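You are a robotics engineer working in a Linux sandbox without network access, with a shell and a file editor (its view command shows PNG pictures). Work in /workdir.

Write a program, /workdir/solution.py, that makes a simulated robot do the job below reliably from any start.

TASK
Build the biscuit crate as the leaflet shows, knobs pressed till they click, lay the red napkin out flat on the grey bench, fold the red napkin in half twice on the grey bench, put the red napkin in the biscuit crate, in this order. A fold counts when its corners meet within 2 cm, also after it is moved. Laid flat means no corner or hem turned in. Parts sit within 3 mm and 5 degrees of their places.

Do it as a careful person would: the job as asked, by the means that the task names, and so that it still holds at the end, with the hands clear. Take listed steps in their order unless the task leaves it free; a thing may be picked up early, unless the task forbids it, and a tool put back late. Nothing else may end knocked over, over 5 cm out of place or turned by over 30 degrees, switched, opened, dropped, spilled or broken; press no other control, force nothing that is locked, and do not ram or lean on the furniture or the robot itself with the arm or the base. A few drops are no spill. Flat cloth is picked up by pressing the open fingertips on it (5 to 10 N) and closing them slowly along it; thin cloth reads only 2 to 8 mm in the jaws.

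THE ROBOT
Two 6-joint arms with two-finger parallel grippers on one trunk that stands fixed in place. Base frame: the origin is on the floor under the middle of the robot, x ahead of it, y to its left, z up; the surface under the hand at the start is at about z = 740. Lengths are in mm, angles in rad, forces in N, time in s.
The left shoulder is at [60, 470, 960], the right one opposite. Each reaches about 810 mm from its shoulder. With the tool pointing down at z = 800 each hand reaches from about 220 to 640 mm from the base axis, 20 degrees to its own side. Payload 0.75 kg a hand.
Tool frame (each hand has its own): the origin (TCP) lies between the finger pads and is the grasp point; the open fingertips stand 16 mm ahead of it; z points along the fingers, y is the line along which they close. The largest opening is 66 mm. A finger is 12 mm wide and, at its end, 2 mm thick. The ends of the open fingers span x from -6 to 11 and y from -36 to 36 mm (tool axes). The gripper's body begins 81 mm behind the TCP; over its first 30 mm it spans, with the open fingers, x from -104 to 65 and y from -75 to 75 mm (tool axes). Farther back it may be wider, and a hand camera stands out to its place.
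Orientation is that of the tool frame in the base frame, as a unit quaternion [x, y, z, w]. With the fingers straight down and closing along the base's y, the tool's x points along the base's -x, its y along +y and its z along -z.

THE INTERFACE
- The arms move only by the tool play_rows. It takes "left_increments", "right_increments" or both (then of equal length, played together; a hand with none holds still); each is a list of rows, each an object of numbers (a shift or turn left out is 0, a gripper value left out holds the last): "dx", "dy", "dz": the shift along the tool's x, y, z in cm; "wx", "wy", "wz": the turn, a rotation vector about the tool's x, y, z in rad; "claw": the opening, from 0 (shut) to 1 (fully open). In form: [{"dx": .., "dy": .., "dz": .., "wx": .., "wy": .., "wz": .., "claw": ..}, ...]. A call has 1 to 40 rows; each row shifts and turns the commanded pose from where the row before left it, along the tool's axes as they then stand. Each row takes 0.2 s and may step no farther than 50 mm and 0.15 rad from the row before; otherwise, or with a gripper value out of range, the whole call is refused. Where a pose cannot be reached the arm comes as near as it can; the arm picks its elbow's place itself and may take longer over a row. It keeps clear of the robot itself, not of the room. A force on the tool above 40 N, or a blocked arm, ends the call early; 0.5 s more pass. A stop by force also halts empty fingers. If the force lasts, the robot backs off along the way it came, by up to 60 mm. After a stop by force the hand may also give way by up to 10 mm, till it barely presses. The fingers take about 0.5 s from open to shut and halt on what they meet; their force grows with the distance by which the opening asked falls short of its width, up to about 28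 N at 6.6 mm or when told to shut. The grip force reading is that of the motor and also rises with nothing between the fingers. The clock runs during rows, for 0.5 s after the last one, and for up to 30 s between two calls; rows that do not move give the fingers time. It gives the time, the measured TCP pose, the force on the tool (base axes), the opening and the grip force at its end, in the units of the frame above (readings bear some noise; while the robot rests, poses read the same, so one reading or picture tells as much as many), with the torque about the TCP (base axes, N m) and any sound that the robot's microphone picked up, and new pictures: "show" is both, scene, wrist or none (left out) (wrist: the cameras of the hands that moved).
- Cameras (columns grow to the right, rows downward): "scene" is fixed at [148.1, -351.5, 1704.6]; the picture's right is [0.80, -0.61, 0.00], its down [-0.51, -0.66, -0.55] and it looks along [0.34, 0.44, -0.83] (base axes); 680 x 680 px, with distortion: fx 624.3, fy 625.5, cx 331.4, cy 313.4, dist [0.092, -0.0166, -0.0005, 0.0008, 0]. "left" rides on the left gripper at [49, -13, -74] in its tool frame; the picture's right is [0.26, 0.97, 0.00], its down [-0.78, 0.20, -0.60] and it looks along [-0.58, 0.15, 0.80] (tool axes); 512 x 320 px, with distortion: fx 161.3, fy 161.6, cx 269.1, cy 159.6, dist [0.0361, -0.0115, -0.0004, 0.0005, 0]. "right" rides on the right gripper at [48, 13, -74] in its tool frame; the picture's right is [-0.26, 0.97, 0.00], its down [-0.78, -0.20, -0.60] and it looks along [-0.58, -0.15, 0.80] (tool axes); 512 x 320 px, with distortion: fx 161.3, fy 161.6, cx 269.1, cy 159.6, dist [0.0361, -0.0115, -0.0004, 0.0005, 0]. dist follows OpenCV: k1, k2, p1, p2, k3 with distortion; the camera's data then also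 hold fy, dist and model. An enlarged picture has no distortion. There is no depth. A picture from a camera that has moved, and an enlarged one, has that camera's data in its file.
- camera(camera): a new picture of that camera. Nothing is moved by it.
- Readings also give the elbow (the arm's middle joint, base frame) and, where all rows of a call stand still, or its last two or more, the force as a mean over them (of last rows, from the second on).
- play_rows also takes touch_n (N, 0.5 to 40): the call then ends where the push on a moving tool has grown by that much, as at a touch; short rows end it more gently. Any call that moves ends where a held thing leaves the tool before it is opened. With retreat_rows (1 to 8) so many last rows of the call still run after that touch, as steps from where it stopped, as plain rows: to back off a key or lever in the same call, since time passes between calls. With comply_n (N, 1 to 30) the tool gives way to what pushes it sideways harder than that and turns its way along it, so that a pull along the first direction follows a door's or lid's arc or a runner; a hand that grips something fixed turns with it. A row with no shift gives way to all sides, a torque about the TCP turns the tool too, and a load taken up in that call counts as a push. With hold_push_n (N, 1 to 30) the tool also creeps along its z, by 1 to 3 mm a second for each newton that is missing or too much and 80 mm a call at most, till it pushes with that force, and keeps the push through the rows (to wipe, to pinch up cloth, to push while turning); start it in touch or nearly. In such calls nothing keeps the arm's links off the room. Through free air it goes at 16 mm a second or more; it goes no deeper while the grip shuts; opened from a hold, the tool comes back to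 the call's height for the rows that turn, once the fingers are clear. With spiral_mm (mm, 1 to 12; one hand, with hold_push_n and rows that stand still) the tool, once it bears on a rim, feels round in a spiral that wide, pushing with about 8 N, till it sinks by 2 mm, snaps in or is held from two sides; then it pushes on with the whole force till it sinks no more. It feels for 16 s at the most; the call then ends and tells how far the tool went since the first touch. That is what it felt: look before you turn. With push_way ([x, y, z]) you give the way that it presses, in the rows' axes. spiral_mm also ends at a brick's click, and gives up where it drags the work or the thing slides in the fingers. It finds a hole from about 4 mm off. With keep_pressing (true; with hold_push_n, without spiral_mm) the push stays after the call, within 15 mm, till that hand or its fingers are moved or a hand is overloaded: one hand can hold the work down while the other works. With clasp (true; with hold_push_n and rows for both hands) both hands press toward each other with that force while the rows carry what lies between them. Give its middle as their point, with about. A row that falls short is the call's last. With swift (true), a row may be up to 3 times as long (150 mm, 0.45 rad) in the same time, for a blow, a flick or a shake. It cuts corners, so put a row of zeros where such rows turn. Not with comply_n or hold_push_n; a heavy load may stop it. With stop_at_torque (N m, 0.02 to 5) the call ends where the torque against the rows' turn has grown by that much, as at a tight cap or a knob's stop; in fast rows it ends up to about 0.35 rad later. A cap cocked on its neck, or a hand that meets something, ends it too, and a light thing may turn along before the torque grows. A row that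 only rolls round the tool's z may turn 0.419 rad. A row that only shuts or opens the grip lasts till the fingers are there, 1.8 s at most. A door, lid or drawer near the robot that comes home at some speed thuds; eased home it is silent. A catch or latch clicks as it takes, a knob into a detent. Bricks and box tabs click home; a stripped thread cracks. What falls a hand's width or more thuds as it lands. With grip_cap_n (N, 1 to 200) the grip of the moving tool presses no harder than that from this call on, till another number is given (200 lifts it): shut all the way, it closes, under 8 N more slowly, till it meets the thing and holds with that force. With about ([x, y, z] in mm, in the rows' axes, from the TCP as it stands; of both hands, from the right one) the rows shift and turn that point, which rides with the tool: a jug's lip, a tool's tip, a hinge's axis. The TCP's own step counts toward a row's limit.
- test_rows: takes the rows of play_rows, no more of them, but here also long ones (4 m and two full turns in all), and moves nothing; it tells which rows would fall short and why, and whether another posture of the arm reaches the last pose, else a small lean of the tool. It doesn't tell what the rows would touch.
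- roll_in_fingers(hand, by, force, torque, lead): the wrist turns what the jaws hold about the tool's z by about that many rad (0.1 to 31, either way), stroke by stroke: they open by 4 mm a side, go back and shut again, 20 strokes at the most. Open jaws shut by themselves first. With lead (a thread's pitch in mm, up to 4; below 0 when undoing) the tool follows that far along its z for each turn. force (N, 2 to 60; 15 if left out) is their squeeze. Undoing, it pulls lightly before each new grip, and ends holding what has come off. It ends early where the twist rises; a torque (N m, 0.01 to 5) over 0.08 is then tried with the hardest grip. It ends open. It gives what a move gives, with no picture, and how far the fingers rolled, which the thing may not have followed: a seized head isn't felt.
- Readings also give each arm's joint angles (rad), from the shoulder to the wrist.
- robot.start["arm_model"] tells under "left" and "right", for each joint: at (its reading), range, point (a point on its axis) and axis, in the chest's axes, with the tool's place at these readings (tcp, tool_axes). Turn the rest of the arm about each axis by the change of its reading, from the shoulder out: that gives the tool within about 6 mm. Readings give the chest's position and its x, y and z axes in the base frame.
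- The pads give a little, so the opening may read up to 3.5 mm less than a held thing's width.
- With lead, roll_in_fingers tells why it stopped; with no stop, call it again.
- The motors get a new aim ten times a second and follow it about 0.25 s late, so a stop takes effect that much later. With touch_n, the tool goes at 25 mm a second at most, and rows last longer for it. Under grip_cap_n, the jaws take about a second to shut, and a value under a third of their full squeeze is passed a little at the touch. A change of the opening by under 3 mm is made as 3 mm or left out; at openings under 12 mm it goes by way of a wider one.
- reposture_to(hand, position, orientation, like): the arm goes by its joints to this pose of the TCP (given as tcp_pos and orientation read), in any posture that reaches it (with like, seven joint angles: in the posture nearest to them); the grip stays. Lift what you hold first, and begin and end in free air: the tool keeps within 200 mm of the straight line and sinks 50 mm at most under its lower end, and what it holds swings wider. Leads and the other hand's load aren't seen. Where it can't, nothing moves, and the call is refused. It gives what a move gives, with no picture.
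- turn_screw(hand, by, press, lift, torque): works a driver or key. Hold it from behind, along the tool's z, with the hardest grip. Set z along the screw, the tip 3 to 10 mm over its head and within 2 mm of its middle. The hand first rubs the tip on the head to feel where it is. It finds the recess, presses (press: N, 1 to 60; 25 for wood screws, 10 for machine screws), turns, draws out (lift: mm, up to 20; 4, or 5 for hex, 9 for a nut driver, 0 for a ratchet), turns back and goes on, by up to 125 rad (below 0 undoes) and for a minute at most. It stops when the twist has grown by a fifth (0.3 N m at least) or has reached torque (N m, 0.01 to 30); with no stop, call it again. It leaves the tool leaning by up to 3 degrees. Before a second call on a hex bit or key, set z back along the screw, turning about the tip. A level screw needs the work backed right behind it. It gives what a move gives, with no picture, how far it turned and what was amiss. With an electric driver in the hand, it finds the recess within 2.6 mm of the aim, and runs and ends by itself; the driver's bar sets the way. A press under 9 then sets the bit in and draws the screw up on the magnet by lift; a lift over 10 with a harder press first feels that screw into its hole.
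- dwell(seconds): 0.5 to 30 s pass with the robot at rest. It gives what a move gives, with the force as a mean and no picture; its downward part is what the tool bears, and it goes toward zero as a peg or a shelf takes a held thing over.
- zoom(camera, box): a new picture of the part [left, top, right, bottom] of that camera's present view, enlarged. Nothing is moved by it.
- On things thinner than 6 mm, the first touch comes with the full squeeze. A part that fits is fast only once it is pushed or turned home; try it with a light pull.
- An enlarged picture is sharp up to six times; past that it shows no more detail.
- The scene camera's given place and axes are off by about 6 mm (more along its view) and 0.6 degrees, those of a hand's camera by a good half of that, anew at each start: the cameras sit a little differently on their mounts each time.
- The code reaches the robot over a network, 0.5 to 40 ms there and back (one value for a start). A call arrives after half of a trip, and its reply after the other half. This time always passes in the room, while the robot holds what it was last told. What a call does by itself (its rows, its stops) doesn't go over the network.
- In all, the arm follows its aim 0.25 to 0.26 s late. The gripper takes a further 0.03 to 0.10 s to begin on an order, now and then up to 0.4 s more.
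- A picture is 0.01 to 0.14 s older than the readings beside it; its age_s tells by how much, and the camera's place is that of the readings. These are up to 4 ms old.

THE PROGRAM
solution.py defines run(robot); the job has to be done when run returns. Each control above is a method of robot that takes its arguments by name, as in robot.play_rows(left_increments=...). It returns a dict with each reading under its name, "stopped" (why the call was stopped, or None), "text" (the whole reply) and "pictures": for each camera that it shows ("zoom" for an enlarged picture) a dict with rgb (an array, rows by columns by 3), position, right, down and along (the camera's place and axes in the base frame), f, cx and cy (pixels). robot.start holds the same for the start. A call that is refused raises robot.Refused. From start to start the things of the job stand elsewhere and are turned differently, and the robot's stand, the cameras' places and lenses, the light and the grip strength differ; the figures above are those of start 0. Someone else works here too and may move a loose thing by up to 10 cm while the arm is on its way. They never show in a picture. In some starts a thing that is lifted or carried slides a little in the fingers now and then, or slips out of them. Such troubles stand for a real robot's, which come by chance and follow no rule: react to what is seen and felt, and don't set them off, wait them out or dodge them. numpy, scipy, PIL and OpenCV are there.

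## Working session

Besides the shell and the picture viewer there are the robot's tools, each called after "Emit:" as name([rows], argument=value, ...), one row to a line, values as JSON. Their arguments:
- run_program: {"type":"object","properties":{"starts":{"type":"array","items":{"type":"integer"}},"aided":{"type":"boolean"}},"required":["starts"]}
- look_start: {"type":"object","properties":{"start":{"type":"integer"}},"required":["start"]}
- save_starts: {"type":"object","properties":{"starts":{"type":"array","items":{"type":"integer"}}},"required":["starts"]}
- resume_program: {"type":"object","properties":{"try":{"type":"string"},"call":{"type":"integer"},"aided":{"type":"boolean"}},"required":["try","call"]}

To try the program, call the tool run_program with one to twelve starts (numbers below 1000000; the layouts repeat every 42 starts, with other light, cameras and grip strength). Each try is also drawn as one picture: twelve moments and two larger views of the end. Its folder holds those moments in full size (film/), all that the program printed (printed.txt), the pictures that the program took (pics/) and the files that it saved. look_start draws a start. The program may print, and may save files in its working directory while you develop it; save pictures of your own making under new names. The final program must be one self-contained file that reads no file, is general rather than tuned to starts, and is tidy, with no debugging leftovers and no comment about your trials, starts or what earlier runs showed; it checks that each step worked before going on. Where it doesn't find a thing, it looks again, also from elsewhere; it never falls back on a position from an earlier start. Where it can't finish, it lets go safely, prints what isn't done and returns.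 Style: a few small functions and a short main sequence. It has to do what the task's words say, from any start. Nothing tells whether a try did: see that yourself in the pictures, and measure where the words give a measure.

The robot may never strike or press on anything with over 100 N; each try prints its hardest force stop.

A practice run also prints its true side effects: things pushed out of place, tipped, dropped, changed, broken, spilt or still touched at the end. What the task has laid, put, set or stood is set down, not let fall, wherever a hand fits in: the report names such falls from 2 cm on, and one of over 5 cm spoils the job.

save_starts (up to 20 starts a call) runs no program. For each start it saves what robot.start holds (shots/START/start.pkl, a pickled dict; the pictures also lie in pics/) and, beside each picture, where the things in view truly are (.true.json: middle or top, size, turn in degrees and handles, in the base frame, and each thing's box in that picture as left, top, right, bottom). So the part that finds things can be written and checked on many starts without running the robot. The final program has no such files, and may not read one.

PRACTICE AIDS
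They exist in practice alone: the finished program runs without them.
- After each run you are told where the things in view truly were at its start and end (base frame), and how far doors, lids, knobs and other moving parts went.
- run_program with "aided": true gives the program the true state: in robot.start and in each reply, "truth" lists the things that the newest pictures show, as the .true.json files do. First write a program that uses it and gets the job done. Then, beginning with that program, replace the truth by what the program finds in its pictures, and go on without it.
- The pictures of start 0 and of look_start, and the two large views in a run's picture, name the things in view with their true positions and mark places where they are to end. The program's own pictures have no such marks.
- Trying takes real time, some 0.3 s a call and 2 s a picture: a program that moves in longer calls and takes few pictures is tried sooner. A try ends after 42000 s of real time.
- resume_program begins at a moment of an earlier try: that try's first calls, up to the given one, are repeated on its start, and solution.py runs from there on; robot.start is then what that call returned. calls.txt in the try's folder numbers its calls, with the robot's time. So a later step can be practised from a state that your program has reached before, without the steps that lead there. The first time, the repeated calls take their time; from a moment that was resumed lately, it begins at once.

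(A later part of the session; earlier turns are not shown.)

```bash
cd /workdir; cat lib/k_knobs.py lib/p_main.py
```

```text
# ---------------------------------------------------------------- knobs

STATIONS = (([-100, 30, 0], 175, 68), ([-100, -150, 0], 130, 70), ([20, -20, 0], 150, 75), ([-70, -310, 0], 125, 68))    # from the board
PEG_OUT = PEG_TOP - POST_TOP - 8         # how far a peg stands out of its rail


def hand_points(opening):
    """Points all over the hand, in tool axes."""
    points = [block(*[np.linspace(a, b, (b - a) // 9 + 2) for a, b in box]) for box in HAND_BOXES]
    for z in np.r_[17:-10:-3, -10:-70:-8]:
        back, front, thick = (np.interp(z, [-45, -25, 0, 17], v) for v in ([-28, -20, -9, -1.5], [30, 24, 15, 9], [27, 22, 10, 2]))
        ys = opening / 2 + np.linspace(0, thick, 4)
        points.append(block(np.linspace(back, front, 6), np.r_[ys, -ys], [z]))
    return np.vstack(points)


def relief(things):
    """A function that tells how far points stay above the bench and the things on it."""
    heights = np.full((1800, 1200), BENCH, np.float32)
    for points in sorted((apply(t.T, v) for t in things for v in t.shape.vertices), key=lambda p: p[:, 2].max()):
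        cv2.fillConvexPoly(heights, cv2.convexHull((points[:, :2] + [0, 900]).round().astype(np.int32)), points[:, 2].max())
    heights = cv2.dilate(heights, np.ones((3, 3)))
    return lambda p: (p[:, 2] - heights[(p[:, 1] + 900).astype(int), p[:, 0].astype(int).clip(0)]).min()


def knob_at(head, tilt, toward):
    """The pose of a knob with its head at a point, tipped by tilt toward a heading."""
    return frame(head, turn(Z, toward) @ turn(Y, tilt)) @ frame(-BULB)


def tilt_of(T):
    return np.degrees(np.arccos(np.clip(T[2, 2], -1, 1)))


def match_knob(views, place, cell=0.7, half=48):
    """Rough poses of a knob near a place, the likeliest first: its outline is tried in all attitudes on the red in each picture."""
    span, patches = (np.arange(-half, half) + 0.5) * cell, []
    for picture, eye in views:
        sight = unit(place - eye.T[:3, 3])
        axes = np.array([unit(np.cross(sight, X)), unit(np.cross(sight, np.cross(sight, X)))])
        at = picture.project(place + span[None, :, None] * axes[0] + span[:, None, None] * axes[1], eye.T) - 0.5
        sign = 2 * picture.likeness("red") - 1 + 0.5 * picture.likeness("robot")
        patches.append((axes, cv2.remap(sign, at.astype(np.float32), None, cv2.INTER_LINEAR)))
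    trials, rows = [], np.vstack([axes for axes, _ in patches] + [0.15 * Z])
    for tilt, toward in [(0, 0)] + list(itertools.product((82, 102, 125, 163), range(0, 360, 12))):
        T, score, offsets = knob_at(np.zeros(3), tilt, toward), 0, []
        for axes, sign in patches:
            outline = np.zeros((60, 60), np.float32)
            for vertices in KNOB.vertices:
                cv2.fillConvexPoly(outline, cv2.convexHull(((apply(T, vertices) @ axes.T / cell + 29.5) * 8).astype(np.int32)), 1, shift=3)
            _, top, _, corner = cv2.minMaxLoc(cv2.matchTemplate(sign, outline, cv2.TM_CCORR))
            score, offsets = score + top, offsets + list((np.array(corner) + 30 - half) * cell)
        trials.append((score, shifted(T, place + np.linalg.lstsq(rows, offsets + [0], rcond=None)[0])))
    poses = []
    for _, T in sorted(trials, key=lambda trial: -trial[0]):
        if all(T[:3, 2] @ other[:3, 2] < 0.85 for other in poses):
            poses.append(T)
    return poses[:4]


def red_spots(cell, picture, eye):
    """The places of the small red patches on the bench that belong to nothing known."""
    known = [thing for thing in cell.built if thing.shape.colour in ("red", "cream")]
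    taken = paint(known, lambda p: picture.project(p, eye), eye, tuple(picture.size)) >= 0
    mask = (picture.likeness("red") > 0.5) & ~ndimage.binary_dilation(taken, iterations=4)
    _, _, stats, middles = cv2.connectedComponentsWithStats(mask.astype(np.uint8))
    low, high = (picture.on_level(middles[1:], eye, BENCH + up) for up in (14, 30))
    places = np.where(np.all(np.abs(apply(inv(cell.rack.T), high)[:, :2]) < [121, 68], axis=1, keepdims=True), high, low)
    areas = stats[1:, 4] * (apply(inv(eye), places)[:, 2] / picture.f) ** 2
    return [(area, p) for p, area in zip(places, areas) if 90 < area < 1500 and 225 < p[0] < 640 and -70 < p[1] < cell.left.wall + 20]


def spot_knobs(cell, station):
    """Places where loose knobs may lie, the likeliest first, as the left hand and the scene camera see them."""
    arm = cell.left
    offset, bearing, elevation = STATIONS[station % len(STATIONS)]
    target = apply(cell.rack.T, offset)
    arm.swing(aimed(arm, target, 320, bearing, elevation))
    arm.grip(OPENING, 1)
    spots = [spot for picture, eye in cell.views([target + block([-200, 300], [-400, 300], [0])], [arm]) for spot in red_spots(cell, picture, eye.T)]
    places = []
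    for _, place in sorted(spots, key=lambda spot: abs(np.log(spot[0] / 480))):
        if all(np.linalg.norm(place - other) > 20 for other in places):
            places.append(place)
    log('spots', np.array(places)[:, :2].ravel() if places else None)
    return places


def measure_knob(cell, place):
    """The knob at a place, seen from two sides; None if there is none."""
    arm, views, bearings = cell.left, [], []
    for turned, elevation in ((55, 62), (-55, 62), (0, 60), (110, 66), (-110, 66), (0, 85), (85, 50), (145, 55), (180, 70)):
        bearing = heading(arm.shoulder - place) + turned
        T = aimed(arm, place, 230, bearing, elevation, -0.4 * turned)
        if len(views) < 2 and arm.posture(T) is not None:
            arm.swing(T)
            arm.grip(OPENING, 1)
            views += cell.views([place + block([-26, 26], [-26, 26], [0])], [arm], scene=False)
    if not views:
        return None
    knobs = []
    for T in match_knob(views, place):
        knobs.append(Guess(T, KNOB, 3, (10, 10, 0)))
        cell.fit([(picture, Guess(eye.T, None, 1, 0.15)) for picture, eye in views], knobs[-1:], CLOSE)
    knob = max(knobs, key=lambda k: k.share)
    draw('knob', views, [knob], cell.things)
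    log('knob', place, [round(k.share, 2) for k in knobs], apply(knob.T, 14 * Z), 'tilt', np.degrees(np.arccos(knob.T[2, 2])), heading(knob.T[:, 2]))
    return knob if knob.share > 0.35 else None


def knob_hold(lean, flip, depth, spin=0):
    return frame(BULB, turn(Z, spin) @ turn(Y, lean) @ pointing_down(flip)) @ frame([-3, 0, -depth])


def knob_holds(arm, T, things, rise=0.0):
    """For each way to hold a knob, the easiest tool pose at which the hand has it at T: its cost, the pose, and the posture above it."""
    T = knob_at(apply(T, BULB), tilt_of(T), heading(T[:, 2]))
    hand, room_over, best = hand_points(30), relief(things), {}
    for *way, spin in itertools.product(range(0, 180, 6), (0, 180), (10.5, 13), range(0, 360, 10)):
        pose = T @ knob_hold(*way, spin)
        slant = 180 - tilt_of(pose)
        if slant < 68 and abs(pose[2, 1]) < 0.52 and (room := room_over(apply(pose, hand)) + rise) > -2.5:
            cost = (slant / 35) ** 2 + 6 * pose[2, 1] ** 2 + np.exp(1 - 0.5 * room) * 0.5 + 0.4 * (way[2] > 11)
            least = best.get(tuple(way), (np.inf,))[0]
            if cost < least and cost + (way_up := column(arm, pose, CARRY))[0] < least:
                best[tuple(way)] = cost + way_up[0], pose, way_up[1]
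    return best


def plan_knob(cell, takes, seats):
    """The easiest move of a knob to any of the seats: cost, tool pose to take it, tool pose on it, and its pose at the end."""
    plans = [(np.inf, None, None, None)]
    for ends in (knob_holds(cell.left, seat, cell.things + [Guess(cell.rack.T, BOARD)]) for seat in seats):
        plans += [(cost + ends[way][0] + 0.3 * np.abs(q - ends[way][2]).max() + cell.chance.uniform(0, 0.4),
                   pose, knob_hold(*way), ends[way][1] @ inv(knob_hold(*way))) for way, (cost, pose, q) in takes.items() if way in ends]
    return min(plans, key=lambda plan: plan[0])


def knob_takes(cell, knob, places):
    """The ways to take a knob from where it lies. The bench is taken to be as high as the knob's underside."""
    things = cell.things + [Guess(cell.rack.T, BOARD)]
    rise = np.clip(-relief(things)(knob.corners[np.argsort(knob.corners[:, 2])[:1]]), -2, 4)
    others = [Guess(knob_at(p, 0, 0), KNOB) for p in places if np.linalg.norm((p - apply(knob.T, 14 * Z))[:2]) > 20]
    log('rise', rise)
    return knob_holds(cell.left, knob.T, things + others, rise)


def take_knob(cell, knob, pose):
    """Picks a knob up with the tool at this pose. False if it was not there, or did not stay in the fingers."""
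    arm = cell.left
    swing_over(arm, pose, CARRY)
    arm.move(shifted(pose, 32 * Z), width=31, step=15, rest=1)
    arm.settle()
    views = cell.views([knob.corners], [arm], scene=False)
    head = apply(knob.expect(knob.T, 3, (6, 6, 0)).T, BULB)
    cell.fit(views, [knob], (5,) + CLOSE)
    draw('pick', views, [knob], cell.things)
    log('pick', knob.share, apply(knob.T, BULB) - head, deg(gap(knob.prior, knob.T))[3:], 'tool', pose[:3, 2], pose[:3, 0])
    pose = shifted(pose, apply(knob.T, BULB) - head)
    if knob.share > 0.3 and arm.move(shifted(pose, 20 * Z), pose, step=5, rest=2):
        rep(arm, 'at')
        arm.grip(0, 6)
        rep(arm, 'shut')
        arm.rise(arm.goal[2, 3] + 20, 6)
    arm.rise(CARRY)
    return 15 < arm.width < 26


def watch_peg(cell, seat):
    """Turns the right hand's camera on the crate from where it leaves the left hand room over a peg."""
    x, y = (seat - cell.base.T)[:2, 3]
    watch_from(cell, -70 if max(x, y) < 0 else -110, 36 if y > 0 else 25)


def watch_knob(cell, knob, seat):
    """Fits the knob to what both hands see of it over its peg. False if it, or the crate, is not to be seen there."""
    rail = min((t for t in cell.built if t.shape is RAIL), key=lambda t: np.linalg.norm(t.T[:3, 3] - seat[:3, 3]))
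    anchors = [Guess(cell.base.T, BASE), Guess(rail.T, RAIL, (0.3, 0.3, 0.2), 0.1)]
    views = cell.views([np.vstack([knob.corners, seat[:3, 3] + block([-14, 14], [-14, 14], [-12])])], cell.arms, scene=False, trust=2)
    for _ in range(3):
        fit(views, [knob.expect(knob.T, 2.5, (7, 7, 0))] + anchors, [t for t in cell.built if t is not rail], (5,) + CLOSE)
        if knob.share > 0.6:
            break
    draw('peg', views, [knob] + anchors, [t for t in cell.built if t is not rail])
    arm = cell.left #D
    log('  peg', knob.share, [round(a.share, 2) for a in anchors], 'moved', deg(gap(knob.prior, knob.T)), 'off', knob.T[:3, 3] - seat[:3, 3], 'axis', np.degrees(knob.T[:2, 2]), 'err', gap(arm.goal, arm.pose)[:3], 'F', arm.force)
    return knob.share > 0.2 and max(anchor.share for anchor in anchors) > 0.25


def set_on_peg(cell, knob, hold, seat):
    """Lowers the knob in the left hand on to its peg and lets go. False if it does not go on."""
    arm, place = cell.left, inv(cell.base.T) @ seat

    def look():
        knob.T = arm.pose @ inv(hold)
        return watch_knob(cell, knob, seat) and arm.width > 12

    over = lambda up: shifted(seat @ hold, up * Z)
    is_on = lambda: knob.T[2, 3] - seat[2, 3] < PEG_OUT - 4 and np.linalg.norm((knob.T - seat)[:2, 3]) < 2.5
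    swing_over(arm, over(0), CARRY)
    for _ in range(5):
        for up, step in ((PEG_OUT + 14, 8), (PEG_OUT + 5, 3)):
            arm.move(over(arm.goal[2, 3] - over(0)[2, 3] - 3), over(up), step=step, rest=1)
            arm.settle()
            if not look():
                return False
            hold = inv(knob.T) @ arm.pose
        arm.move(over(PEG_OUT + 3), over(1), step=1.5, rest=2)
        look()
        if not is_on():
            wiggle(arm, 3, 0)
            look()
        if is_on():
            arm.relax(1)
            arm.grip(31)
            arm.rise(CARRY, 15)
            return True
        arm.rise(over(PEG_OUT + 35)[2, 3], 6)
        find_crate(cell)
        seat = cell.base.T @ place
    return False


def press_ways(cell, knob):
    """The ways to set the tips of the nearly shut fingers on top of a knob: cost, arm and tool pose."""
    hand, room_over = hand_points(4), relief([thing for thing in cell.things if thing is not knob])
    for lean, flip, spin in itertools.product(range(0, 41, 4), (0, 180), range(0, 360, 15)):
        R = turn(Z, spin) @ turn(Y, lean) @ pointing_down(flip)
        pose = frame(apply(knob.T, 28 * Z), R) @ frame([np.clip(25 * R[2, 0], -4.5, 4.5) - 3.75, 0, -TIP - 1])
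        if room_over(apply(pose, hand)) > 8:
            for arm in cell.arms:
                yield (lean / 10) ** 2 + column(arm, pose, CARRY)[0] + 1.5 * (arm is cell.right), arm, pose


def press_knob(cell, knob):
    """Presses a knob that sits on its peg, harder and harder. True if it clicked."""
    cost, arm, pose = min(press_ways(cell, knob), key=lambda way: way[0])
    log('press plan', cost, arm.side, pose[:3, 2], pose[:3, 1])
    clicks = arm.clicks
    if arm is cell.right:
        park(cell.left)
    else:
        watch_peg(cell, knob.T)
    swing_over(arm, pose, CARRY)
    arm.move(shifted(pose, 25 * Z), width=40, step=12, rest=1)
    arm.settle()
    seen = Guess(knob.T, KNOB, (3, 3, 0.5), 0)
    views = cell.views([knob.corners], [arm], scene=False)
    fit(views, [seen], [t for t in cell.things if t is not knob], (5,) + CLOSE)
    draw('press', views, [seen], [t for t in cell.things if t is not knob])
    log('  press look', seen.share, gap(knob.T, seen.T)[:3])
    if seen.share > 0.3:
        pose = shifted(pose, gap(knob.T, seen.T)[:3])
        arm.move(shifted(pose, 12 * Z), width=4, step=5, rest=3)
        arm.settle()
        arm.move(shifted(pose, -2 * Z), step=3, rest=1)
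        for force in (6, 10, 14, 18, 21, 24):
            ran = arm.lean_on(-force * Z)
            log('  lean', force, 'off', gap(pose, arm.pose)[:3], 'F', arm.force, 'w', arm.width)
            if not ran or arm.clicks > clicks or arm.pose[2, 3] < pose[2, 3] - 9:
                break
        arm.lean_on(0 * Z)
    arm.rise(CARRY, 12)
    if arm is cell.right:
        watch_from(cell, -110)
    return arm.clicks > clicks


def lay_knob(cell, pose):
    """Sets the knob in the left hand down, with the tool at about this pose."""
    arm = cell.left
    swing_over(arm, pose, CARRY)
    arm.move(shifted(pose, 25 * Z), step=15)
    arm.move(shifted(pose, -3 * Z), step=4, rest=2)
    arm.play([arm.goal] * 6, np.linspace(22, 34, 6))
    arm.rise(CARRY, 15)


def shift_knob(cell, knob, takes, places):
    """Lays a knob that cannot be taken for a peg on the empty board, where it can: on its side if possible, else as it lies now."""
    spots = [apply(cell.rack.T, [-85, y, 22]) for y in (17.5, -25, 55)]
    spot = next((spot for spot in spots if all(np.linalg.norm((spot - place)[:2]) > 38 for place in places)), spots[0])
    for tilt in (82, tilt_of(knob.T)):
        cost, pose, hold, seat = plan_knob(cell, takes, [knob_at(spot + 7 * (tilt < 45) * Z, tilt, toward) for toward in (90, 180, 270)])
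        log('plan rest', tilt, cost)
        if cost < 8.5:
            break
    if cost < np.inf and take_knob(cell, knob, pose):
        lay_knob(cell, seat @ hold)


def fit_knob(cell, knob, places, pegs):
    """Brings a knob on to one of the pegs, or to a better place for that. True if it is on."""
    takes = knob_takes(cell, knob, places)
    cost, pose, hold, seat = plan_knob(cell, takes, [cell.base.T @ peg for peg in pegs])
    log('plan', cost)
    if cost > 8.5:
        if (knob.T - cell.base.T)[1, 3] < PITCH + 50:
            move_crate(cell, cell.left, shifted(CRATE_AT, -70 * Y), 9)
            takes = knob_takes(cell, knob, places)
        return shift_knob(cell, knob, takes, places)
    watch_peg(cell, seat)
    if not take_knob(cell, knob, pose):
        return False
    log('seat', seat[:3, 3], 'tool', (seat @ hold)[:3, 2], (seat @ hold)[:3, 0])
    with contextlib.suppress(Failed):
        if set_on_peg(cell, knob, hold, seat):
            cell.built[knob] = min(pegs, key=lambda peg: np.linalg.norm(apply(cell.base.T, peg[:3, 3]) - seat[:3, 3]))
            cell.things.append(knob)
            cell.place_crate(cell.base.T)
            return True
    cell.left.rise(CARRY)
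    if cell.left.width > 12:
        lay_knob(cell, pose)


def fit_knobs(cell):
    """Sets a knob on each peg and presses it home."""
    pegs, tried = [frame([x, y, POST_TOP + 8]) for x in (-PITCH, PITCH) for y in (-PITCH, PITCH)], []
    watch_from(cell, -110)
    for _ in range(20):
        if cell.unpressed and not any(press_knob(cell, cell.unpressed) for _ in range(3)):
            log('NO CLICK')
            print("Not done: a knob is on its peg but was not heard to click.")
        cell.unpressed = None
        pegs = [peg for peg in pegs if not any(np.allclose(peg, place) for place in cell.built.values())]
        if not pegs:
            return
        log('== knob', len(pegs))
        keep_in_reach(cell)
        places, clicks = spot_knobs(cell, len(tried)), cell.left.clicks
        place = min(places, key=lambda p: sum(np.linalg.norm(p - other) < 20 for other in tried), default=None)
        knob = None if place is None else measure_knob(cell, place)
        find_crate(cell)
        if knob is None or not fit_knob(cell, knob, places, pegs):
            tried.append(np.zeros(3) if place is None else place)
        elif cell.left.clicks == clicks:
            cell.unpressed = knob
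    raise Failed("not all knobs are on")


# ---------------------------------------------------------------- the job

def free_hands(cell):
    """Sets down whatever the hands hold, and takes them clear."""
    room_over = relief(cell.things)
    for arm in cell.arms:
        for elsewhere in (False, True):
            with contextlib.suppress(Failed, cell.robot.Refused):
                if 1 < arm.width < 27 and arm.squeeze > 0.25:
                    if elsewhere:
                        arm.swing(frame([400, 330 * side_of(arm), CARRY + 25], pointing_down()))
                    spare = room_over(apply(arm.goal, hand_points(arm.width))) - 26
                    glide({arm: [at_height(arm, stance_of(arm)[2] - BENCH - max(spare, 0))]}, 10)
                break
        with contextlib.suppress(Failed, cell.robot.Refused):
            any(arm.play([arm.goal] * 3, max(arm.width, 36), grip_cap_n=200) for _ in range(2))
            back_off([arm], 170)
    for arm in cell.arms:
        with contextlib.suppress(Failed, cell.robot.Refused):
            park(arm)


def persist(cell, step, tries, undo=None):
    """Does a step. After a failure it frees the hands, undoes what is in the way, and begins the step anew."""
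    for attempt in range(tries):
        try:
            if attempt and undo:
                undo(cell)
            return step(cell)
        except (Failed, cell.robot.Refused) as reason:
            log('RETRY', step.__name__, reason)
            if attempt == tries - 1 or not cell.has_time():
                raise
            free_hands(cell)


def build_crate(cell):
    parts = survey(cell)
    for arm in cell.arms:
        calibrate(cell, arm)
        park(arm)
    persist(cell, put_aside, 3)
    move_crate(cell, cell.left, CRATE_AT, 9)
    if len(cell.right.sightings) < 4:    # the base stood too far from that arm
        watch_from(cell, 100)
        find_crate(cell)
        park(cell.left)
        calibrate(cell, cell.right)
    build_walls(cell, parts)
    checkpoint(cell, 'walls')
    persist(cell, fit_knobs, 3)


def make_room(cell):
    """Moves the crate from between the hands to the right."""
    put_aside(cell)
    if cell.base.T[1, 3] > CRATE_AT[1, 3]:
        keep_in_reach(cell)
    move_crate(cell, cell.right, CRATE_ASIDE, 13)


def stow_napkin(cell):
    fold_once(cell)
    checkpoint(cell, 'once')
    fold_again(cell)
    press_fold(cell)
    checkpoint(cell, 'twice')
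    put_in(cell)
    tidy_in_crate(cell)


def run(robot):
    robot = Spy(robot) #D
    cell = Cell(robot)
    try:
        build_crate(cell)
        checkpoint(cell, 'built')
        persist(cell, make_room, 3)
        checkpoint(cell, 'room')
        persist(cell, stow_napkin, 30, start_over)
        log('DONE')
    except (Failed, robot.Refused) as reason:
        print(f"Not done: {reason}.")
        log('FAILED', reason)
    free_hands(cell)
```

```bash
cd /workdir; cat lib/o_fold.py
```

```text
# ---------------------------------------------------------------- folding the napkin

STRIP_AT = frame(MIDDLE + [5, -8, 0], turn(Z, 90))     # x points from the hems to the crease
TIP_AT = np.array([455, -115, BENCH + 1])          # where the right hand can stand upright on the folded napkin's loose corner


def in_rows(places):
    """Those middles of red squares that stand in rows and columns with the others."""
    if len(places) < 8:
        return places[:0]
    numbers, steps = grid_of(places)
    bends = places - numbers @ steps
    return places[np.linalg.norm(bends - np.median(bends, axis=0), axis=1) < 9]


def neat(look, layers):
    """Whether the napkin lies as one rectangle of the size that so many layers make, with the squares of its top layer in their rows."""
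    log('NEAT', layers, 'regular', len(in_rows(look.squares(0.42))), 'whole', len(in_rows(look.squares(0.7))))
    if len(in_rows(look.squares(0.42))) < 64 / layers - 2:
        return False
    corners = look.box()
    excess = np.sort(np.linalg.norm(corners - np.roll(corners, 1, axis=0), axis=1)) - SIDE / np.array([2, 2, layers / 2, layers / 2])
    log('   excess', excess)
    return np.all(excess > -12) and np.all(excess < [14, 16, 20, 26])


def corners_meet(look, squares, leeway):
    """Whether the twice folded napkin shows so many whole squares and its top layer's corner at the far right,
    with no other layer standing out beyond that by more than a leeway (to the right, and ahead)."""
    places, local, fits = in_rows(look.squares(0.7)), patch(np.eye(4), 62), []
    if len(places) < squares:
        return False
    turned = wrap(heading(grid_of(places)[1][0]), 90)
    last, inside = np.r_[places[np.argmax(places @ level(turned - 45)[:2])], BENCH], -local[..., :2].min(-1)
    for twist, cut in itertools.product(range(-12, 13, 3), itertools.product((0, 1), repeat=2)):    # a hem is pale, or cuts through red squares
        dye = sample(look.dye, apply(frame(last, turn(Z, turned - 90 + twist)), local))
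        beyond = local[..., :2] - (CHECK + STRIPE) / 2 - np.multiply(cut, SIDE % CHECK - STRIPE)
        pattern = cv2.GaussianBlur(weave(*np.moveaxis(np.where(cut, SIDE + beyond, -beyond), -1, 0)), (0, 0), 1)
        differs = np.sqrt(np.mean((dye - pattern)[(beyond.max(-1) < 0) & (inside < 20)] ** 2)) - 0.01 * sum(cut)
        fits.append((differs, np.percentile(beyond[(dye > 0.25) & (inside < 5)], 99.5, axis=0)))
    differs, reach = min(fits, key=lambda fit: fit[0])
    log('   CORNER differs', float(differs), 'reach', reach)
    return differs < 0.2 and np.all(reach < leeway)


def laid_corners(cell, layers, look=None):
    """The corners of the napkin, which has to lie neatly folded."""
    cam = 'right' if look and look.eye[2, 3] < 1500 else 'scene' #D
    look = look or find_napkin(cell, (450, 0), 290)
    gaps(cell.robot, 'laid%d' % layers, layers, cam)
    if not neat(look, layers):
        raise Failed("the napkin is not neatly folded")
    return look.box()


def pinch_middle(cell, corners):
    """Pinches up a ridge across the middle of the flat napkin, with a hand at each end of it. False if the hands get no hold."""
    ends, stances = np.array([corners[2:].mean(0), corners[:2].mean(0)]), {}
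    across = unit(ends[0] - ends[1])
    for arm, end in zip(cell.arms, ends):
        side = side_of(arm)
        _, stances[arm], arm.inner = footing(cell, arm, end - 20 * side * across, heading(across) - 90, 44, [side], -side * np.arange(0.1, 0.65, 0.1))
        if stances[arm] is None:
            raise Failed("the napkin is out of reach")
        swing_over(arm, posed(stances[arm]), HOVER)
    nip(stances, 44, 2)
    gaps(cell.robot, 'pinched')
    return got_hold(*stances)


def lay_double(cell):
    """Lifts the ridge till both halves hang side by side in front of the bench, and draws them on to it over the edge."""
    starts = {arm: stance_of(arm) for arm in cell.arms}
    span = np.linalg.norm(np.subtract(*starts.values())[:2])
    lean = lambda arm, k: tipped(side_of(arm) * Y, 0.1) + tipped(X, 0.5 * k)
    route = lambda *stops: {arm: [holding(arm, [x, side_of(arm) * span / 2, BENCH + up], 0, lean(arm, k)) for x, up, k in stops] for arm in starts}
    glide({arm: [moved(start, 140 * Z)] for arm, start in starts.items()}, 12, 0)
    glide(route((330, 200, 0), (210, 200, 0)), 16, 4)
    gaps(cell.robot, 'hung')
    glide(route((210, 110, 0), (255, 70, 0), (330, 40, 0.4), (420, 24, 1), (440, 17, 1)), 11, 2)
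    gaps(cell.robot, 'down')
    peek(cell.arms, 'down')
    glide({arm: [moved(stance_of(arm), [8, 0, 3])] for arm in cell.arms}, 3, 2, 24, grip_cap_n=200)
    glide({arm: [eased(arm, moved(stance_of(arm), [22, 0, up])) for up in (18, 90)] for arm in cell.arms}, 10)
    gaps(cell.robot, 'out')


def fold_once(cell):
    if not any(pinch_middle(cell, lay_flat(cell)) for _ in range(4)):
        raise Failed("the napkin is not folded")
    lay_double(cell)


def strip_pose(corners):
    sides = corners - np.roll(corners, 1, axis=0)
    return frame(corners.mean(0), turn(Z, wrap(heading(max(sides, key=np.linalg.norm)) + 45, 180) + 45))


def turn_strip(cell, start):
    """Turns the once folded napkin on the bench till one of its ends is toward the robot and its crease is on the left."""
    poses = [nudged(start, np.repeat([min(2 * k, 1), k], 3) * gap(start, STRIP_AT)) @ np.diag([1, 1 + 0.02 * k, 1, 1]) for k in np.linspace(0, 1, 11)]
    slide({arm: [eased(arm, np.r_[apply(T, spot)[:2], BENCH + 3, tipped(side_of(arm) * Y, 0.28), yaw + heading(T[:, 0])]) for T in poses]
           for arm, spot, yaw in ((cell.left, (30, 120, 0), -45), (cell.right, (0, -110, 0), -90))})


def turn_over(cell, corners):
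    """Takes the near end of the once folded napkin with both hands, and lays it on the far end. False if the hands get no hold."""
    inward, across = heading(corners[1:3].mean(0) - corners.mean(0)), unit(corners[3] - corners[0])
    ends = {cell.left: corners[[3, 2]] - 18 * across, cell.right: corners[:2] + 50 * across}
    if not scoop(cell, {arm: (end[0], inward) for arm, end in ends.items()}, 48, 2, {arm: -side_of(arm) for arm in ends},
                 {arm: -side_of(arm) * np.arange(0.3, 0.65, 0.1) for arm in ends}) or not got_hold(*ends):
        return False
    gaps(cell.robot, 'scooped')
    route = lambda *stops: {arm: [holding(arm, far + along * level(inward) + up * Z, inward, tipped(side_of(arm) * Y, 0.3)) for along, up in stops]
                            for arm, (_, far) in ends.items()}
    glide(route((-280, 45), (-235, 85), (-172, 105), (-116, 75), (-92, 52)), 10, 2)
    gaps(cell.robot, 'apex')
    for arm, end in ends.items():    # the napkin has crept while it was taken up
        edge = look_with(cell, arm, end[1], 60).edge(end[1], inward + 180)
        log('   far edge', end[1], edge)
        end[1] = end[1] - 10 * level(inward) if edge is None else edge
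    glide(route((-60, 35), (-41, 20)), 10, 2)
    gaps(cell.robot, 'down')
    peek(ends, 'down')
    roll_out(cell.arms, inward, 34, 44)
    gaps(cell.robot, 'out')
    return True


def fold_again(cell):
    for _ in range(7):
        corners = laid_corners(cell, 2)
        log('strip', deg(gap(STRIP_AT, strip_pose(corners))))
        if np.any(np.abs(gap(STRIP_AT, strip_pose(corners))[[0, 1, 5]]) > [10, 20, 0.09]):
            turn_strip(cell, strip_pose(corners))
        elif turn_over(cell, corners):
            return
    raise Failed("the napkin is not folded twice")


def loose_corner(corners):
    """The place where the twice folded napkin's four corners meet, and the heading from there into the cloth."""
    tip = max(corners, key=lambda corner: corner @ level(-70))
    return tip, heading(corners.mean(0) - tip)


def draw_near(arm, corners, by):
    """Slides the folded napkin over the bench by its leading corner."""
    lead = max(corners, key=lambda corner: corner @ by)
    spot = lead + 42 * unit(corners.mean(0) - lead) + 3 * Z
    slide({arm: [holding(arm, spot + k * by, heading(lead - arm.shoulder) + 90 * arm.inner) for k in np.linspace(0, 1, 5)]}, 4)


def pat(arm, tip, inward, clear=115):
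    """Presses the folded napkin's loose corner flat, step by step out to its tip."""
    at = lambda back, up=0: holding(arm, tip + back * level(inward) + (2 + up) * Z, inward)
    swing_over(arm, posed(at(30)), BENCH + clear)
    glide({arm: [at(30, 40)]}, 14, 0, 0)
    come_near({arm: at(42)}, 0)
    for back in (28, 15):
        touch({arm: at(back)})
        bear([arm], 15)
        lift_off([arm], 5)
    back_off([arm], clear)
    gaps(arm.robot, 'patted', cam='right')


def press_fold(cell):
    """Draws the folded napkin to where the right hand can stand upright on it, and presses its corners together."""
    look = find_napkin(cell, MIDDLE, 290)
    corners = laid_corners(cell, 4, look)
    if not corners_meet(look, 12, (19, 19)):
        raise Failed("the napkin's corners do not meet")
    for _ in range(3):
        if np.linalg.norm(TIP_AT - loose_corner(corners)[0]) > 50:
            draw_near(cell.right, corners, TIP_AT - loose_corner(corners)[0])
            corners = laid_corners(cell, 4)
    pat(cell.right, *loose_corner(corners))


# ---------------------------------------------------------------- putting the napkin in

CRATE_ASIDE = frame([378, -402, BENCH], turn(Z, -3))
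CRATE_AHEAD = frame([640, -366, BENCH])
LANE = 368.0                             # how far ahead the folded napkin is slid to the bench's end
OVERHANG = 40.0                          # how far its corner stands out there


def find_bench_end(cell):
    """Notes where the grey bench gives way to the wooden floor on the right."""
    cell.bench_end, ys = -np.inf, MAP[:, 0, 1]
    for y in (-510, -470, -560):
        look = look_over(cell, cell.right, (LANE, y), 170)
        seen = look.free & (np.abs(MAP[..., 0] - LANE) < 70)
        warmth = np.ma.array(look.warmth, mask=~seen).mean(1).filled(np.nan)
        drop = np.nan_to_num(np.convolve(warmth, np.repeat([-1, 0, 1], [6, 1, 6]) / 6, "same")) * (ys < -460)
        log('BENCH END', ys[drop.argmax()], float(drop.max()))
        if drop.max() > 0.15:
            cell.bench_end = ys[drop.argmax()]
            return
    raise Failed("the bench's end is not to be seen")


def hang_over(cell):
    """Slides the folded napkin, loose corner first, till that stands out over the bench's end. Gives that corner."""
    arm, corners = cell.right, laid_corners(cell, 4)
    for _ in range(7):
        tip, inward = loose_corner(corners)
        log('TRACE hang over', tip, inward)
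        if tip[1] < cell.bench_end - OVERHANG + 5 and abs(tip[0] - LANE) < 25 and abs(inward - 90) < 15:
            return tip
        goal = [LANE, max(tip[1] - 260, cell.bench_end - OVERHANG), tip[2]]
        ways = zip(np.linspace(tip, goal, 7), np.interp(range(7), [0, 3], [inward, 90]))
        slide({arm: [holding(arm, point + (OVERHANG + 16) * level(way) + 3 * Z, way) for point, way in ways]}, 6)
        corners = laid_corners(cell, 4, look_over(cell, arm, goal + 100 * Y))
    raise Failed("the folded napkin does not come to the bench's end")


def take_by_faces(cell, tip):
    """Shuts the right hand on the overhanging corner from above and below, and lifts the napkin by it. False if it gets no hold."""
    arm, inward, brink = cell.right, 80, np.array([tip[0], cell.bench_end, BENCH])
    at = lambda along, up, lean=1.3: np.r_[brink + along * level(inward) + up * Z, tipped(-level(inward), lean), inward - 90]
    swing_over(arm, posed(at(-68, 0)), BENCH + 90)
    glide({arm: [at(-68, -5)]}, 14, 0, OPENING)
    arm.settle()
    glide({arm: [at(-50, -5), at(-34, -8), at(2, -8)]}, 6, 1)    # the lowest layer droops
    peek([arm], 'round', 60)
    widths = np.arange(60, 11, -8)
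    play({arm: [posed(at(0.1 * width - 4, 4 - 0.18 * width)) for width in widths]}, widths, grip_cap_n=200)
    gaps(cell.robot, 'loose', cam='right')
    glide({arm: [at(0, 7, 1), at(6, 11, 0.55), at(15, 17, 0.1), at(24, 22, -0.35)]}, 5, 1)    # bent up while loose, the layers hang evenly
    gaps(cell.robot, 'curled', cam='right')
    peek([arm], 'curled')
    set_jaws([arm], 0.5)
    log('TRACE shut', arm.width, arm.squeeze)
    peek([arm], 'shut')
    gaps(cell.robot, 'shut', cam='right')
    if arm.width < 1.2:
        glide({arm: [at(-68, 0), at(-68, 90)]}, 10, 0, OPENING)
        return False
    glide({arm: [at(45, 85, 0.1), eased(arm, at(110, 190, 0.1))]})
    back_off([arm], 345)
    return True


def put_in(cell):
    """Lays the folded napkin down from one corner of the crate toward the opposite one."""
    arm = cell.right
    inward = lambda: heading(cell.base.T[:, 0]) + 135
    route = lambda *stops: {arm: [holding(arm, cell.base.T[:3, 3] + along * level(inward()) + (FLOOR + up) * Z, inward()) for along, up in stops]}
    move_crate(cell, arm, CRATE_AHEAD, 13)
    find_bench_end(cell)
    checkpoint(cell, 'ahead')
    if not any(take_by_faces(cell, hang_over(cell)) for _ in range(3)):
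        raise Failed("the folded napkin is not taken up")
    gaps(cell.robot, 'hang')
    watch_from(cell, 100)
    find_crate(cell)
    glide(route((70, 337), (85, 232)), 14, 3)
    checkpoint(cell, 'over')
    glide(route((85, 198), (58, 146), (20, 96), (-18, 50), (-44, 24), (-56, 14)), 8, 2)
    gaps(cell.robot, 'laid', cam='right')
    peek([arm], 'laid', 70)
    roll_out([arm], inward() + 180, 12, 30, 180)
    park(cell.left)


def look_in_crate(cell):
    back_off([cell.right], 180)
    return look_over(cell, cell.right, cell.base.T[:3, 3], 140, FLOOR + 3)


def tidy_in_crate(cell):
    """Presses down the corners by which the napkin was held, and checks that it is still neatly folded."""
    arm, look = cell.right, look_in_crate(cell)
    gaps(cell.robot, 'in', 4, 'right')
    if look.area > 0.15 * SIDE ** 2:
        neat(look, 4) #D
        tip = apply(cell.base.T, np.clip(apply(inv(cell.base.T), look.box()[1]), -84, 84)) + FLOOR * Z
        pat(arm, tip, heading(cell.base.T[:, 0]) + 135, 180)
        look = look_in_crate(cell)
        gaps(cell.robot, 'stroked', 4, 'right')
    corners_meet(look, 8, 0) #D
    if not (neat(look, 4) and corners_meet(look, 16, (7, 11))):
        raise Failed("the napkin is not seen to lie neatly folded in the crate")


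def start_over(cell):
    """Fetches the napkin back, out of the crate or from the bench's end, and moves the crate aside again."""
    for _ in range(8 * (cell.base.T[0, 3] > CRATE_ASIDE[0, 3] + 40)):
        look, floor = look_in_crate(cell), FLOOR + 2
        if look.area < 0.03 * SIDE ** 2:
            look, floor = find_napkin(cell, (430, -250)), 0
            if look.points[:, 1].min() > -235:
                break
        cell.room_over = relief(cell.things)
        arm = pluck_up(cell, look, floor)
        if arm:
            back_off([arm], 200)
            trail(arm, (330, 150), (500, -100))
            let_go(arm)
    move_crate(cell, cell.right, CRATE_ASIDE, 13)
```

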